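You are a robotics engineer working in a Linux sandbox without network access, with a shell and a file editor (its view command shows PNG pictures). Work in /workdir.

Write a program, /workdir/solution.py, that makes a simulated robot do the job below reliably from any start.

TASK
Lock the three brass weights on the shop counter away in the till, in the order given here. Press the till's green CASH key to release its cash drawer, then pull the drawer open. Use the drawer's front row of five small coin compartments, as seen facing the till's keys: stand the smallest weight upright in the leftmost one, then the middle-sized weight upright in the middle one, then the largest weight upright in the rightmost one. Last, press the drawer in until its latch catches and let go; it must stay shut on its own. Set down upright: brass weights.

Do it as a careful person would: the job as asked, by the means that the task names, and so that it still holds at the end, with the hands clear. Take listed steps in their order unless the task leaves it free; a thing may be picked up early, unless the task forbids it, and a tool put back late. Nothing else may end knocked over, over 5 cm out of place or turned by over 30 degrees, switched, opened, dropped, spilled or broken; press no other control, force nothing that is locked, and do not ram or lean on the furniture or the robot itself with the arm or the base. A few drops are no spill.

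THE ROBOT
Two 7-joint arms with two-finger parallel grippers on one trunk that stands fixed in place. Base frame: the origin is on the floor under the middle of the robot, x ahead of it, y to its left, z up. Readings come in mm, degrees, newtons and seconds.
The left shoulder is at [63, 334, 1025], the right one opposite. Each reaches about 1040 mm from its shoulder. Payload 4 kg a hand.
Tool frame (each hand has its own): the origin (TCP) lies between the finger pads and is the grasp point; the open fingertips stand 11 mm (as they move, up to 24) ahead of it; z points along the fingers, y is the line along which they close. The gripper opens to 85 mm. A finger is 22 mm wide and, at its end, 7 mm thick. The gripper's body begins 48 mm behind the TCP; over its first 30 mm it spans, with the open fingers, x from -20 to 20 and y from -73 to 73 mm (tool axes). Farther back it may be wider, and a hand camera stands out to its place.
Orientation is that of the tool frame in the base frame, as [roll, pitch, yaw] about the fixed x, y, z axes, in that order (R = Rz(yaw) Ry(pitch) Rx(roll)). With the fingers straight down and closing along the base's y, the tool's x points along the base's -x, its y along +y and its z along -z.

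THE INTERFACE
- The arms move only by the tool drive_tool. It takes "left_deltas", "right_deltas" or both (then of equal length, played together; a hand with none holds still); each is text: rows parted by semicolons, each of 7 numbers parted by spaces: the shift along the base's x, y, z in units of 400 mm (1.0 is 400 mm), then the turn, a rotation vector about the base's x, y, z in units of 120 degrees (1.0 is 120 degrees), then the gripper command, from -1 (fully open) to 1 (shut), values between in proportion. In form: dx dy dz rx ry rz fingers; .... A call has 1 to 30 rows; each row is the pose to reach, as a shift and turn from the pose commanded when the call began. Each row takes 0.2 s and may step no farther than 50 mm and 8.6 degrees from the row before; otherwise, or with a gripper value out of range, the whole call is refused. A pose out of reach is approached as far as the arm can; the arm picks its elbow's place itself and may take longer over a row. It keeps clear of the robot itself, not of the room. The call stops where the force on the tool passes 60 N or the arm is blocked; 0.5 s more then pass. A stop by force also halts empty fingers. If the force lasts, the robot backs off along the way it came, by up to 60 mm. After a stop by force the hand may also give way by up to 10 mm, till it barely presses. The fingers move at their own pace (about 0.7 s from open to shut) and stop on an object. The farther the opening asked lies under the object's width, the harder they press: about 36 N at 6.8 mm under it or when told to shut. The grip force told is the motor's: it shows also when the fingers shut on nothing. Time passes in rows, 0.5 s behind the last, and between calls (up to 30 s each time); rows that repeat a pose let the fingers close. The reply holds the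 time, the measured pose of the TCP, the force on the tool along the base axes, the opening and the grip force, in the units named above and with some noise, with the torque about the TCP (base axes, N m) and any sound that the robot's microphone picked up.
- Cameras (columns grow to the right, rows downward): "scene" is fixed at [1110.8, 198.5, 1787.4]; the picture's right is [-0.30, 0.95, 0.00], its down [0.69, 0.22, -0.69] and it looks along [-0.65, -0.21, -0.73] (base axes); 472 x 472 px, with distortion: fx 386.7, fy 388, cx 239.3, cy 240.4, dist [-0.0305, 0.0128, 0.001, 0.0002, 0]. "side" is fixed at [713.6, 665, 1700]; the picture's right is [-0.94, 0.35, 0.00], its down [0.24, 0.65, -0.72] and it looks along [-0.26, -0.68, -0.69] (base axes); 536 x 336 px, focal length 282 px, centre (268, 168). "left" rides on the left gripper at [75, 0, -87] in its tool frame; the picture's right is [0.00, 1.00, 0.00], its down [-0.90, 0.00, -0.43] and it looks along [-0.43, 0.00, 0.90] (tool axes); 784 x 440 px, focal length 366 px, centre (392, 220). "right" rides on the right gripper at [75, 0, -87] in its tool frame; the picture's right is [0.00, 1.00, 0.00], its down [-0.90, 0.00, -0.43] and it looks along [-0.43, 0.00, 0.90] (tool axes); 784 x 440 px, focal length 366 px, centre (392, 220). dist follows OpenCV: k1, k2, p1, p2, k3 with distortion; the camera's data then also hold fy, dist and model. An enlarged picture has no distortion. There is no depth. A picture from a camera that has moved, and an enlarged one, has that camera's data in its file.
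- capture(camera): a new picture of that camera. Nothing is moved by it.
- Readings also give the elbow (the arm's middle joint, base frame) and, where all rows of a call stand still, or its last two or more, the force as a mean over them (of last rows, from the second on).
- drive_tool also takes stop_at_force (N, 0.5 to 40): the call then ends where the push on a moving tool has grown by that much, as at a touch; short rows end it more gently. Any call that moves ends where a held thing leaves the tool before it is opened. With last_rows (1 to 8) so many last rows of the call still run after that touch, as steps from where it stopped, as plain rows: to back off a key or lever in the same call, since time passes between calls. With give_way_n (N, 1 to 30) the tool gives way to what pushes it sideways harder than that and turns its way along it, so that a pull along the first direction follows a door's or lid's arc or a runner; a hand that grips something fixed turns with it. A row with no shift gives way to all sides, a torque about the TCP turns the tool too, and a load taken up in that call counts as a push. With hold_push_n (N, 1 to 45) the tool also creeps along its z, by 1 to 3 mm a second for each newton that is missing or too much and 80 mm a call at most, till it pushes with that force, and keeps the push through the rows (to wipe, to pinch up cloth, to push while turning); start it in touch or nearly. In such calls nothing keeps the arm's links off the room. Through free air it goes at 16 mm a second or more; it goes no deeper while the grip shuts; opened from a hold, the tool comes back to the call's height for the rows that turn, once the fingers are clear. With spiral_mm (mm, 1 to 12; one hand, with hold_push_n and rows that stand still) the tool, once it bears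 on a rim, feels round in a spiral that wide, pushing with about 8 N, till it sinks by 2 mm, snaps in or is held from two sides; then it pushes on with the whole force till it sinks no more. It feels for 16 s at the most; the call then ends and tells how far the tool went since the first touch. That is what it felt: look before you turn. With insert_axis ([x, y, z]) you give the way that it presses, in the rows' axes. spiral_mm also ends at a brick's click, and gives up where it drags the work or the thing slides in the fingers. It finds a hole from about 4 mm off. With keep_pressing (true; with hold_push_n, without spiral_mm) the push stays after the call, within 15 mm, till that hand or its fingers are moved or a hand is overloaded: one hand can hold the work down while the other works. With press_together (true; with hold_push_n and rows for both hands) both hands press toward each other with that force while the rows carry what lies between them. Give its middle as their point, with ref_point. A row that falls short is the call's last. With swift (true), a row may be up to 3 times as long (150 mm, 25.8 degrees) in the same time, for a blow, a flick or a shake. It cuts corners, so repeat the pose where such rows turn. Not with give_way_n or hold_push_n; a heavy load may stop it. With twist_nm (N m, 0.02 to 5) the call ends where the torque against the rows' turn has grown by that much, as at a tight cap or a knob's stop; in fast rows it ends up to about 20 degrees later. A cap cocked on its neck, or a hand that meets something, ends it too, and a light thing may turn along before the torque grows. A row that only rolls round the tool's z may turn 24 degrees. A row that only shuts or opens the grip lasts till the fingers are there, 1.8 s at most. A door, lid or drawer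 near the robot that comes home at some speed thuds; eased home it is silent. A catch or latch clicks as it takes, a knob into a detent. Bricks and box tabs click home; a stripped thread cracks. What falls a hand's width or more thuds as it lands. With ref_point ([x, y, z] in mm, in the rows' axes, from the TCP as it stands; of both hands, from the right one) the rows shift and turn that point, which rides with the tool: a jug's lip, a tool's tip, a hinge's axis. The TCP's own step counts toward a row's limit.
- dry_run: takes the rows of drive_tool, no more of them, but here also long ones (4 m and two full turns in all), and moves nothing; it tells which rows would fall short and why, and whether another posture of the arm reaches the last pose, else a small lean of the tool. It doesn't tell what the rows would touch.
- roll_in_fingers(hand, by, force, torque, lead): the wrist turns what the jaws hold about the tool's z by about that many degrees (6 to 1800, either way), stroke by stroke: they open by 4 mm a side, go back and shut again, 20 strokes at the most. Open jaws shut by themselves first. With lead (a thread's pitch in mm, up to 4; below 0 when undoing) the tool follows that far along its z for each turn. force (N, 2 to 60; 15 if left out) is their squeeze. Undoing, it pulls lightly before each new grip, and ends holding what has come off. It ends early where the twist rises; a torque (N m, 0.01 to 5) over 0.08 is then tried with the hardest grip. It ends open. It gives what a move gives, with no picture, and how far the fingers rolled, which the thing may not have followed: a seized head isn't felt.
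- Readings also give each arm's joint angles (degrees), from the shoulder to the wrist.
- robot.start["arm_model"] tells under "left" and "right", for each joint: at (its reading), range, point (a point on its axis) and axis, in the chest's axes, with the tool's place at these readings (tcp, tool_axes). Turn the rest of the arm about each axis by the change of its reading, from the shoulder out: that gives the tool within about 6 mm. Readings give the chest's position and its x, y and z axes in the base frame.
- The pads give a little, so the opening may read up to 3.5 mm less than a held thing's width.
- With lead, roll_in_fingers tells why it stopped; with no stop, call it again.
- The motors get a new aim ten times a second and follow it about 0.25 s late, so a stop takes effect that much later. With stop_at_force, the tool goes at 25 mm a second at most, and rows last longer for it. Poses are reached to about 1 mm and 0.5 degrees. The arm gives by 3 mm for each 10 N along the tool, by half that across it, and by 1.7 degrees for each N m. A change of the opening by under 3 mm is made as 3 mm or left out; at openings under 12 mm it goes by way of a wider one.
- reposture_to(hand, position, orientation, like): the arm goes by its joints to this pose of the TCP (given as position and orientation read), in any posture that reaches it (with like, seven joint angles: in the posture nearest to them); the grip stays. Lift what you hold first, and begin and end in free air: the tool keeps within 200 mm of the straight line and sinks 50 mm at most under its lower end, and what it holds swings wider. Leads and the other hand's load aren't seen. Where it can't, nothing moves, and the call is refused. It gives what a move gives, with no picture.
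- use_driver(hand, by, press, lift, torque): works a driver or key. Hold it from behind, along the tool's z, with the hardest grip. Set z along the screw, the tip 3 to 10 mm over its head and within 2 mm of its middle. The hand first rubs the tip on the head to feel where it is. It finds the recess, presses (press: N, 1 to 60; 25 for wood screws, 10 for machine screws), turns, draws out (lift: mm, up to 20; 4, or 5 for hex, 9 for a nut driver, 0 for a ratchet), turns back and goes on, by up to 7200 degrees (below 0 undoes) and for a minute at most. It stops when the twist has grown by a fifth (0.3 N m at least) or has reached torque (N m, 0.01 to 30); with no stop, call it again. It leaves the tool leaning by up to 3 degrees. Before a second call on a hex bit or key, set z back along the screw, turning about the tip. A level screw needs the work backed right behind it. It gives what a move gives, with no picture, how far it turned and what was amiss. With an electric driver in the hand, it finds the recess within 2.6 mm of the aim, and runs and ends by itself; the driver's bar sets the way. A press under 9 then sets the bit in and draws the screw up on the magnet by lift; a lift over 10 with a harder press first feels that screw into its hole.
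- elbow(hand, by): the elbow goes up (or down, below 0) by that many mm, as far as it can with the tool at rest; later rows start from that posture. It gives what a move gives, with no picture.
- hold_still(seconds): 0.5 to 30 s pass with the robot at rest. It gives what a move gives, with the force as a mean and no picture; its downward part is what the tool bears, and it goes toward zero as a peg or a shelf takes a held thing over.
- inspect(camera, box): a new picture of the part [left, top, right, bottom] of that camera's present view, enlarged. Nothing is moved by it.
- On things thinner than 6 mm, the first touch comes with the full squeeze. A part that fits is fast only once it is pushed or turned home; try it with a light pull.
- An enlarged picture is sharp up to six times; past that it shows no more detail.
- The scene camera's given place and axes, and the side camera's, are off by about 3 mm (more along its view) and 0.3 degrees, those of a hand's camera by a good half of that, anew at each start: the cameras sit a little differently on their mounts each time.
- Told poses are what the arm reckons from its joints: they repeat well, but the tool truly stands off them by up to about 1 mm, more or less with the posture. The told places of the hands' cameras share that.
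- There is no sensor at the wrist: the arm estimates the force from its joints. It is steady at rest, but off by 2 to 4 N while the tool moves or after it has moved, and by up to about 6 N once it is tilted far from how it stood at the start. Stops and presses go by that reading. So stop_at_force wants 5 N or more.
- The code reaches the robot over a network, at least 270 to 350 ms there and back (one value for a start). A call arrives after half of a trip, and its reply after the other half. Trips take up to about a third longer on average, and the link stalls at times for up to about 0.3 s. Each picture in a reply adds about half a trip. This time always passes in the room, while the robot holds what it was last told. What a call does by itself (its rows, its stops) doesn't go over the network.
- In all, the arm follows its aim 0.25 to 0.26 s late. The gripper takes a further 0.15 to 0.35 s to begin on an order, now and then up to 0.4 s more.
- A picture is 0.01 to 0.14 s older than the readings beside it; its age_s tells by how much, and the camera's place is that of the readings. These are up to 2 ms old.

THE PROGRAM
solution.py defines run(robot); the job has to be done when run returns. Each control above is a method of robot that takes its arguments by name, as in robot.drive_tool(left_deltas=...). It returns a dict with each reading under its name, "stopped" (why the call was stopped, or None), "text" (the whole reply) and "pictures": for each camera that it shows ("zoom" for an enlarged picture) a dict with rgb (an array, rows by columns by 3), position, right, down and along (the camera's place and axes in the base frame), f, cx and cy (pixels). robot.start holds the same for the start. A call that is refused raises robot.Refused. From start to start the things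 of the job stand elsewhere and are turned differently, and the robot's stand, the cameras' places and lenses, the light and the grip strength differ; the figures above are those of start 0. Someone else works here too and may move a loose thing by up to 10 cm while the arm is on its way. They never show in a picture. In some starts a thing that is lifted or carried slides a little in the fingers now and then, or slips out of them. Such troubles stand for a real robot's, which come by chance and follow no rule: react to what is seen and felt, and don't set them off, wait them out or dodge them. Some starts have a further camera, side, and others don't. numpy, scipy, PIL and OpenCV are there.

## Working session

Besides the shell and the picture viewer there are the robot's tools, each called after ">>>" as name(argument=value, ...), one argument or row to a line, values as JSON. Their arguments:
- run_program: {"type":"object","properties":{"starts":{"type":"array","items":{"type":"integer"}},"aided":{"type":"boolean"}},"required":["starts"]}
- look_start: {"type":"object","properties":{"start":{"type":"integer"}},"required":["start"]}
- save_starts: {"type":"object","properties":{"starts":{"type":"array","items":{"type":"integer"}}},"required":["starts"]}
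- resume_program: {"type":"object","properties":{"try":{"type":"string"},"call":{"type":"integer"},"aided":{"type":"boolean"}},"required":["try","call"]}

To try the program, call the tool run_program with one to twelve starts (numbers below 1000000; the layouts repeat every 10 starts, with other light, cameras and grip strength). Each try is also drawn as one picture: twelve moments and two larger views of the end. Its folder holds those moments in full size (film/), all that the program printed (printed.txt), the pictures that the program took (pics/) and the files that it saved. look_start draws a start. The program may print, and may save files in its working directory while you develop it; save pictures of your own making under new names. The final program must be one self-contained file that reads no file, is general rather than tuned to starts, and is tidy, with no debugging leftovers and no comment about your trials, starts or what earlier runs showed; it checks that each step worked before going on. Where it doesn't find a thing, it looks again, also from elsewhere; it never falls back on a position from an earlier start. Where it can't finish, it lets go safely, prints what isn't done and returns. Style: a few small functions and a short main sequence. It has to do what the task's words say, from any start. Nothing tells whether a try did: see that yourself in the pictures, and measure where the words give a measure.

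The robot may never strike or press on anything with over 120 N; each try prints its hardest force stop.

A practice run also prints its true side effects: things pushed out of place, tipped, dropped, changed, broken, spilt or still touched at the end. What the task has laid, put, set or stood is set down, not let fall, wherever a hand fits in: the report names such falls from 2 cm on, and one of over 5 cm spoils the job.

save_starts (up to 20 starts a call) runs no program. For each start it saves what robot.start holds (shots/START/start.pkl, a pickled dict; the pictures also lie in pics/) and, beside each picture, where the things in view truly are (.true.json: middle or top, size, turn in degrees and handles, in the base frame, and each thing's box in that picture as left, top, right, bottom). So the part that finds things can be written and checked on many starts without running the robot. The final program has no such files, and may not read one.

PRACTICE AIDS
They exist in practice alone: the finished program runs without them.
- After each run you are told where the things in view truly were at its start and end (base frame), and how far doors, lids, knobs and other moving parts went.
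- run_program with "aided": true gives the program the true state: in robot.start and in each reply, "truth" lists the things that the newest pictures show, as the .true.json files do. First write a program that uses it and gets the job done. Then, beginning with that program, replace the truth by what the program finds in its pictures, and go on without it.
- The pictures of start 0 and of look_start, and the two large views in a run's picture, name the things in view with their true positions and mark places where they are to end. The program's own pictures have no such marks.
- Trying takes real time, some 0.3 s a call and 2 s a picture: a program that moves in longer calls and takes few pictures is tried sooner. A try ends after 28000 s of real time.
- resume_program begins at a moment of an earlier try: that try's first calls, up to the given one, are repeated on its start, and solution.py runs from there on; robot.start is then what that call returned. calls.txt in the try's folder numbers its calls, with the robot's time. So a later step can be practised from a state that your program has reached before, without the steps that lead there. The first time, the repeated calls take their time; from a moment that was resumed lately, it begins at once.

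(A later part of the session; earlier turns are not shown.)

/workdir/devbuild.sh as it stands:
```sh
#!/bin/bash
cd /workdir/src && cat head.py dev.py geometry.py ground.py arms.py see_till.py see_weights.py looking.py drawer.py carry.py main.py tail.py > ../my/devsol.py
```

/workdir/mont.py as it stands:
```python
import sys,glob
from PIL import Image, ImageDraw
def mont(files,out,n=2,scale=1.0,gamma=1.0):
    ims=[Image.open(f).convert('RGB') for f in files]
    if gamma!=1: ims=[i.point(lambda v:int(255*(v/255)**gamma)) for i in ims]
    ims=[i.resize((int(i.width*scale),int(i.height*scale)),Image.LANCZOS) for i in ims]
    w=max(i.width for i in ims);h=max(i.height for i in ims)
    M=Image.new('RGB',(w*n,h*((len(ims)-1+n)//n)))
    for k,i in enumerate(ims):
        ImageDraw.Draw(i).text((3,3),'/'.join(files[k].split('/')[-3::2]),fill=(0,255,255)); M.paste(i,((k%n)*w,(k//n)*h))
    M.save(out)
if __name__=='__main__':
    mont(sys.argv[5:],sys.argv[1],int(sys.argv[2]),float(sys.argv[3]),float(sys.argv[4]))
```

```bash
cd /workdir; ls runs/030_start98; for d in runs/030_start9*; do echo "$d printed: $(cat $d/printed.txt)"; done; head -5 runs/030_start98/calls.txt | cut -c1-250; cat t_story.py
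```

```text
calls.txt
film
film.png
pics
printed.txt
solution.py
runs/030_start90 printed: 
runs/030_start91 printed: 
runs/030_start92 printed: 
runs/030_start93 printed: 
runs/030_start94 printed: 
runs/030_start95 printed: 
runs/030_start96 printed: 
runs/030_start97 printed: 
runs/030_start98 printed: 
runs/030_start99 printed: 
1 10.2 s reposture_to
2 15.9 s reposture_to
3 16.3 s capture
4 22.8 s reposture_to
5 23.2 s capture
"""what the looks of a clean run saw: run drawerX drawerY heading"""
from lib import *
import os
run=sys.argv[1];x,y,h=map(float,sys.argv[2:5])
till=S.Till(np.array([x,y,880])-S.turn('z',h)@[169,0,0],h);till.out=220
fs=sorted(glob.glob(f'runs/{run}/pics/*t.png'));n=lambda f:int(os.path.basename(f)[:3])
pairs=[(a,b) for a,b in zip(fs,fs[1:]) if n(b)-n(a)==2 and n(a)>40]
g=S.Ground(till);ws=W();last={}
for a,b in pairs:
    S.find_weights([mkview(a),mkview(b)],ws,g);out=[]
    for w in ws:
        s=(till.local(w.middle).round().astype(int).tolist(),int(round(np.degrees(np.arccos(w.axis[2])))),int(np.degrees(np.arctan2(w.axis[1],w.axis[0]))-h)%360) if w.seen else None
        o=last.get(w.name)
        if (s is None)!=(o is None) or s and (np.abs(np.subtract(s[0],o[0])).max()>3 or abs(s[1]-o[1])>10): out.append(f'{w.name} {s}')
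        last[w.name]=s
    print(n(a),*out,flush=True)
```

View /workdir/runs/030_start98/film.png

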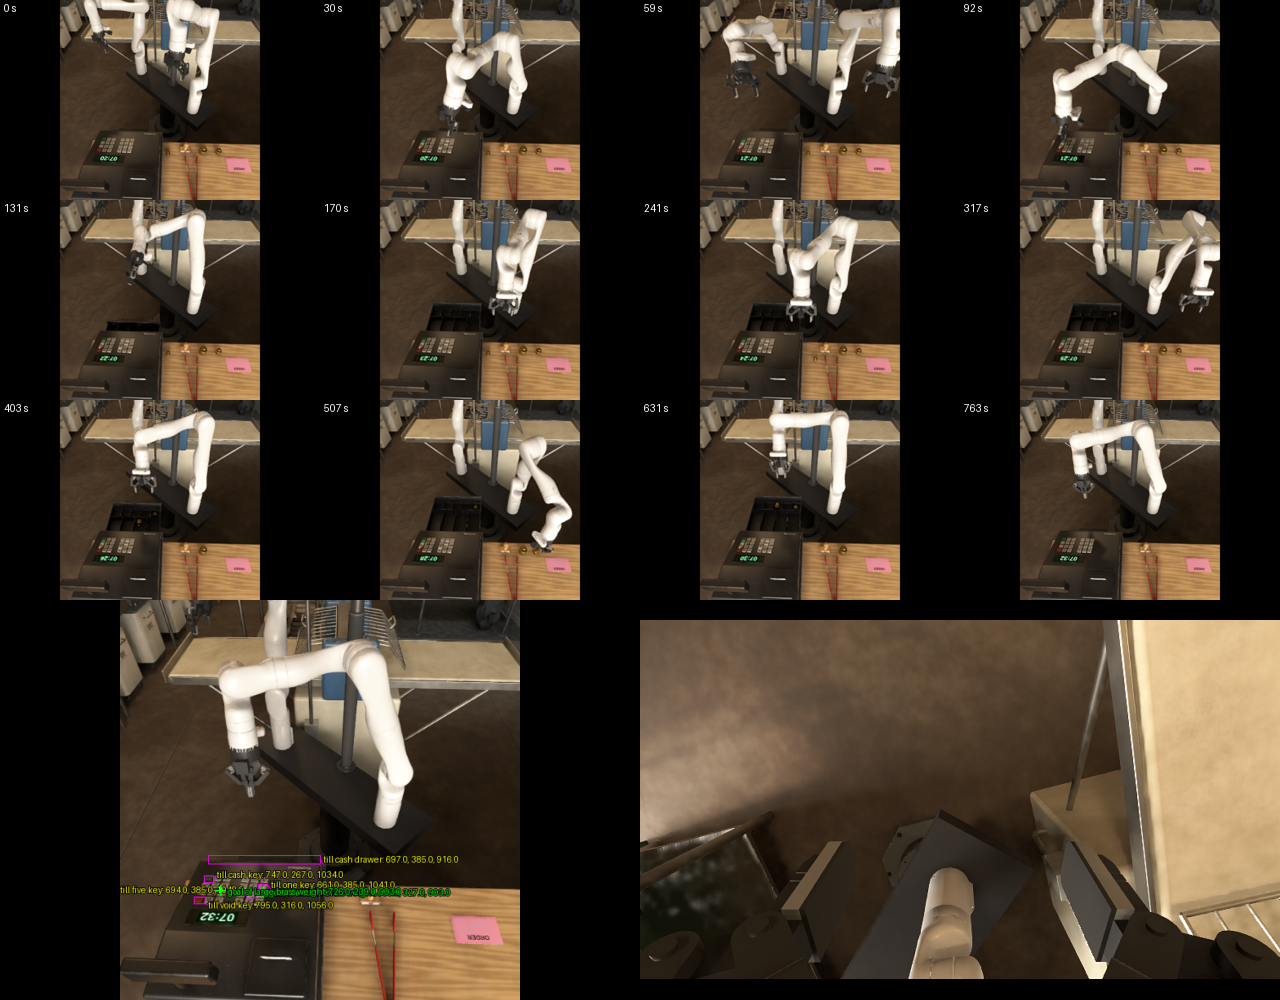

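```bash
cd /workdir && ./devbuild.sh; export OMP_NUM_THREADS=1 OPENBLAS_NUM_THREADS=1
(for a in "90 715 -170 0" "91 765 -220 0" "92 665 -170 0" "93 715 -220 0" "94 626 385 45"; do set -- $a; echo == $1; python t_story.py 030_start$1 $2 $3 $4; done > my/st_a.txt 2>&1 &
for a in "95 715 -170 0" "96 765 -270 0" "97 665 -170 0" "98 697 385 45" "99 665 -270 0"; do set -- $a; echo == $1; python t_story.py 030_start$1 $2 $3 $4; done > my/st_b.txt 2>&1; wait); cat my/st_a.txt my/st_b.txt | cut -c1-170; md5sum solution.py runs/030_start98/solution.py
```

```text
== 90
74 small ([127, 239, 14], 0, 0) middle ([106, 529, 17], 0, 0) large ([107, 437, 24], 0, 0)
82
89
96
119
143 small ([116, 241, 14], 0, 0)
168 small ([-129, 123, 37], 0, 0)
174
193 middle ([137, 483, 17], 0, 0)
218 middle ([-127, -2, 40], 0, 0)
225
252 large ([-135, -124, 47], 0, 0)
== 91
76 small ([122, 233, 14], 0, 0) middle ([102, 519, 17], 0, 0) large ([102, 430, 24], 0, 0)
83
93
100
126 small ([-134, 122, 37], 0, 0)
133
159 middle ([-132, 1, 40], 0, 0)
166
== 92
78 small ([124, 256, 14], 0, 0) middle ([104, 548, 17], 0, 0) large ([104, 456, 24], 0, 0)
85
92
99
124 small ([-127, 125, 37], 0, 0)
131
157 middle ([-123, 2, 40], 0, 0)
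164
189 large ([-127, -124, 47], 0, 0)
== 93
77 small ([124, 368, 14], 0, 0)
85 middle ([104, 657, 17], 0, 0) large ([105, 569, 24], 0, 0)
92
99
106
133 small ([-130, 125, 37], 0, 0)
166 middle ([-130, 0, 40], 0, 0)
172
== 94
84 small ([124, 210, 14], 0, 315) middle ([104, 498, 17], 0, 315)
91
98 large ([103, 407, 24], 0, 315)
124 small ([-130, 125, 37], 0, 315)
131
157 middle ([-126, 1, 40], 0, 315)
164
== 95
74 small ([123, 334, 14], 0, 0) large ([104, 534, 24], 0, 0)
82 middle ([104, 624, 17], 0, 0)
89
96
103
129 small ([-130, 125, 37], 0, 0)
136
165 middle ([-128, 0, 40], 0, 0)
175
200 large ([-134, -124, 47], 0, 0)
== 96
73 small ([126, 384, 14], 0, 0)
84 middle ([105, 672, 17], 0, 0) large ([105, 584, 24], 0, 0)
91 small ([125, 383, 14], 0, 0)
98
105
112
144
170 small ([-127, 127, 37], 0, 0) middle ([-132, 3, 40], 0, 0)
203 large ([-132, -124, 47], 0, 0)
== 97
75 small ([123, 409, 14], 0, 0)
83 middle ([102, 701, 17], 0, 0) large ([103, 609, 24], 0, 0)
90
97
104
111
138 small ([-129, 126, 37], 0, 0)
171 middle ([-124, 2, 40], 0, 0)
178
203 large ([-128, -123, 47], 0, 0)
== 98
78 small ([124, 213, 14], 0, 315) middle ([105, 499, 17], 0, 315) large ([104, 410, 24], 0, 315)
85
92
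135 small ([-130, 124, 37], 0, 315)
142
167
173 middle ([-62, 26, 38], 90, 1)
195 small None large ([-123, 27, 56], 124, 273)
202 small ([-125, 30, 62], 99, 273) middle None large None
241 small None
248 middle ([100, 488, 15], 90, 120) large ([104, 412, 24], 0, 315)
273 small ([-195, -2, 97], 134, 125)
278 middle None
303 small ([-202, -19, 82], 119, 103) middle ([-202, -132, 98], 127, 120)
== 99
74 small ([125, 378, 14], 0, 0)
84 middle ([103, 663, 17], 0, 0) large ([103, 575, 24], 0, 0)
91
98
105
112
139 small ([-128, 129, 37], 0, 0)
149
175 middle ([-128, 3, 40], 0, 0)
207 large ([-132, -123, 47], 0, 0)
6bf5e285f8f9d28a699abc0fd449f2db  solution.py
6bf5e285f8f9d28a699abc0fd449f2db  runs/030_start98/solution.py
```

```bash
cd /workdir && for k in 90 91 92 93 94 95 96 97 98 99; do echo -n "$k: "; awk '{c=substr($4,1,1); printf "%s", c}' runs/030_start$k/calls.txt | cut -c65-; done; ls runs/030_start98/pics | tr '\n' ' '; echo; ls runs/030_start90/pics | tr '\n' ' '
```

```text
90: dcdcdrdcdcrddddcdddddddrdddcdcdrddddcdddddddrdddcdcdrddddcddddddddrdddcdcrdcdcdrddddcdddrdddcdcdrddddcdddddddddrdddcdcdrdcdcdrddddcdddddddddrrrdddcdcdrddddddddd
91: dcdrrrdcdcdrdcdcdrddddcddddddddrdddcdcdrdcdcdrddddcdddddddddrdddcdcdrdcdcdrddddcdddddddddrdddcdcdrrrddddddddd
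92: dcdrdcdcdrdcdcrddddcddddddddrdddcdcdrdcdcdrddddcdddddddddrdddcdcdrdcdcdrddddcdddddddddrdddcdcdrrrddddddddd
93: cdcdrdcdcdrdcdcdrdcdcdrddddcdddddddddrdddcdcdrdcdcdrddddcdddddddddrdddcdcdrdcdcdrddddcdddddddddrrrdddcdcdrddddddddd
94: drdcdcdrdcdcrddddcdddddddddrdddcdcdrdcdcdrddddcdddddddddrdddcdcdrdcdcdrddddcdddddddddrdddcdcdrddddddddd
95: dcdcdrdcdcdrdcdcdrddddcddddddddrdddcdcdrdcdcdrddddcdddddddddrrrdddcdcdrrdddcdcdrddddcdddddddddrdddcdcdrrrddddddddd
96: drdcdcdrdcdcdrdcdcdrdcdcdrddddcddddddddrdddcdcdrdcdcdrddddcdddddddddrdddcdcdrdcdcdrddddcdddddddddrrrdcdcdrddddddddd
97: drdcdcdrdcdcdrdcdcdrdcdcdrddddcdddddddddrdddcdcdrdcdcdrddddcdddddddddrdddcdcdrdcdcdrddddcdddddddddrdddcdcdrrrddddddddd
98: dcdrdcdcrddddcdddrdddcdcrddddcddddddddrdddcdcdrdcdcdrddddcddddddddrdddcdcdrdcdcdrdddddddddddrdddcdcdrdcdcdrddddcddddddddddrdddddddddddrdddcdcdrdcdcdrddddcdddddddddrdddcdcrdcdcdrddddcdddddddddrdddcdcdrdddddddddddrddddddddd
99: drdcdcdrdcdcdrdcdcdrdcdcdrddddcdddddddddrrrdcdcdrrdddcdcdrddddcdddddddddrdddcdcdrdcdcdrddddcdddddddddrrrdcdcdrddddddddd
000_left.json 000_left.png 000_right.json 000_right.png 000_scene.json 000_scene.png 000_side.json 000_side.png 005_left.json 005_left.png 008_left.json 008_left.png 011_left.json 011_left.png 017_right.json 017_right.png 023_right.json 023_right.png 025_right.json 025_right.png 078_left.json 078_left.png 080_left.json 080_left.png 085_left.json 085_left.png 087_left.json 087_left.png 092_left.json 092_left.png 094_left.json 094_left.png 101_left.json 101_left.png 110_left.json 110_left.png 113_left.json 113_left.png 120_left.json 120_left.png 135_left.json 135_left.png 137_left.json 137_left.png 142_left.json 142_left.png 144_left.json 144_left.png 152_left.json 152_left.png 167_left.json 167_left.png 169_left.json 169_left.png 173_left.json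 173_left.png 175_left.json 175_left.png 195_left.json 195_left.png 197_left.json 197_left.png 202_left.json 202_left.png 204_left.json 204_left.png 212_left.json 212_left.png 241_left.json 241_left.png 243_left.json 243_left.png 248_left.json 248_left.png 250_left.json 250_left.png 258_left.json 258_left.png 273_left.json 273_left.png 275_left.json 275_left.png 278_left.json 278_left.png 280_left.json 280_left.png 288_left.json 288_left.png 303_left.json 303_left.png 305_left.json 305_left.png 
000_left.json 000_left.png 000_right.json 000_right.png 000_scene.json 000_scene.png 000_side.json 000_side.png 004_left.json 004_left.png 007_left.json 007_left.png 010_left.json 010_left.png 017_right.json 017_right.png 020_right.json 020_right.png 023_right.json 023_right.png 074_left.json 074_left.png 076_left.json 076_left.png 082_left.json 082_left.png 084_left.json 084_left.png 089_left.json 089_left.png 091_left.json 091_left.png 096_left.json 096_left.png 098_left.json 098_left.png 105_left.json 105_left.png 119_left.json 119_left.png 121_left.json 121_left.png 130_left.json 130_left.png 143_left.json 143_left.png 145_left.json 145_left.png 153_left.json 153_left.png 168_left.json 168_left.png 170_left.json 170_left.png 174_left.json 174_left.png 176_left.json 176_left.png 184_left.json 184_left.png 193_left.json 193_left.png 195_left.json 195_left.png 203_left.json 203_left.png 218_left.json 218_left.png 220_left.json 220_left.png 225_left.json 225_left.png 227_left.json 227_left.png 235_left.json 235_left.png 252_right.json 252_right.png 254_right.json 254_right.png 
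```

```bash
cd /workdir && P=runs/030_start90/pics; Q=runs/030_start98/pics; python mont.py my/m90.png 3 0.55 0.8 $P/105_left.png $P/119_left.png $P/130_left.png $P/143_left.png $P/184_left.png $P/203_left.png $Q/092_left.png $Q/101_left.png $Q/110_left.png $Q/173_left.png $Q/248_left.png $Q/303_left.png
```

```text
(no output)
```

View /workdir/my/m90.png

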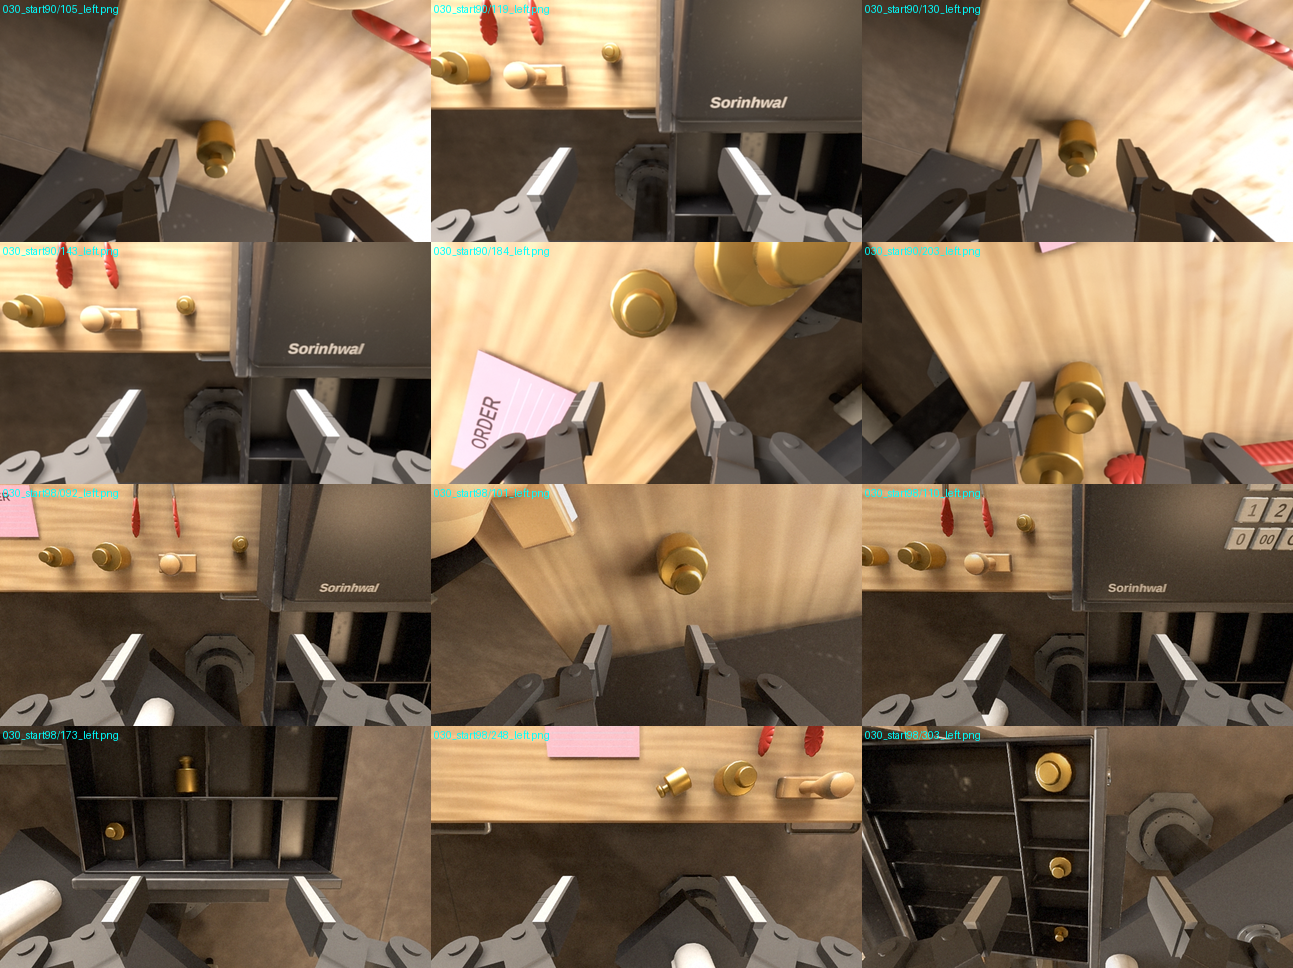

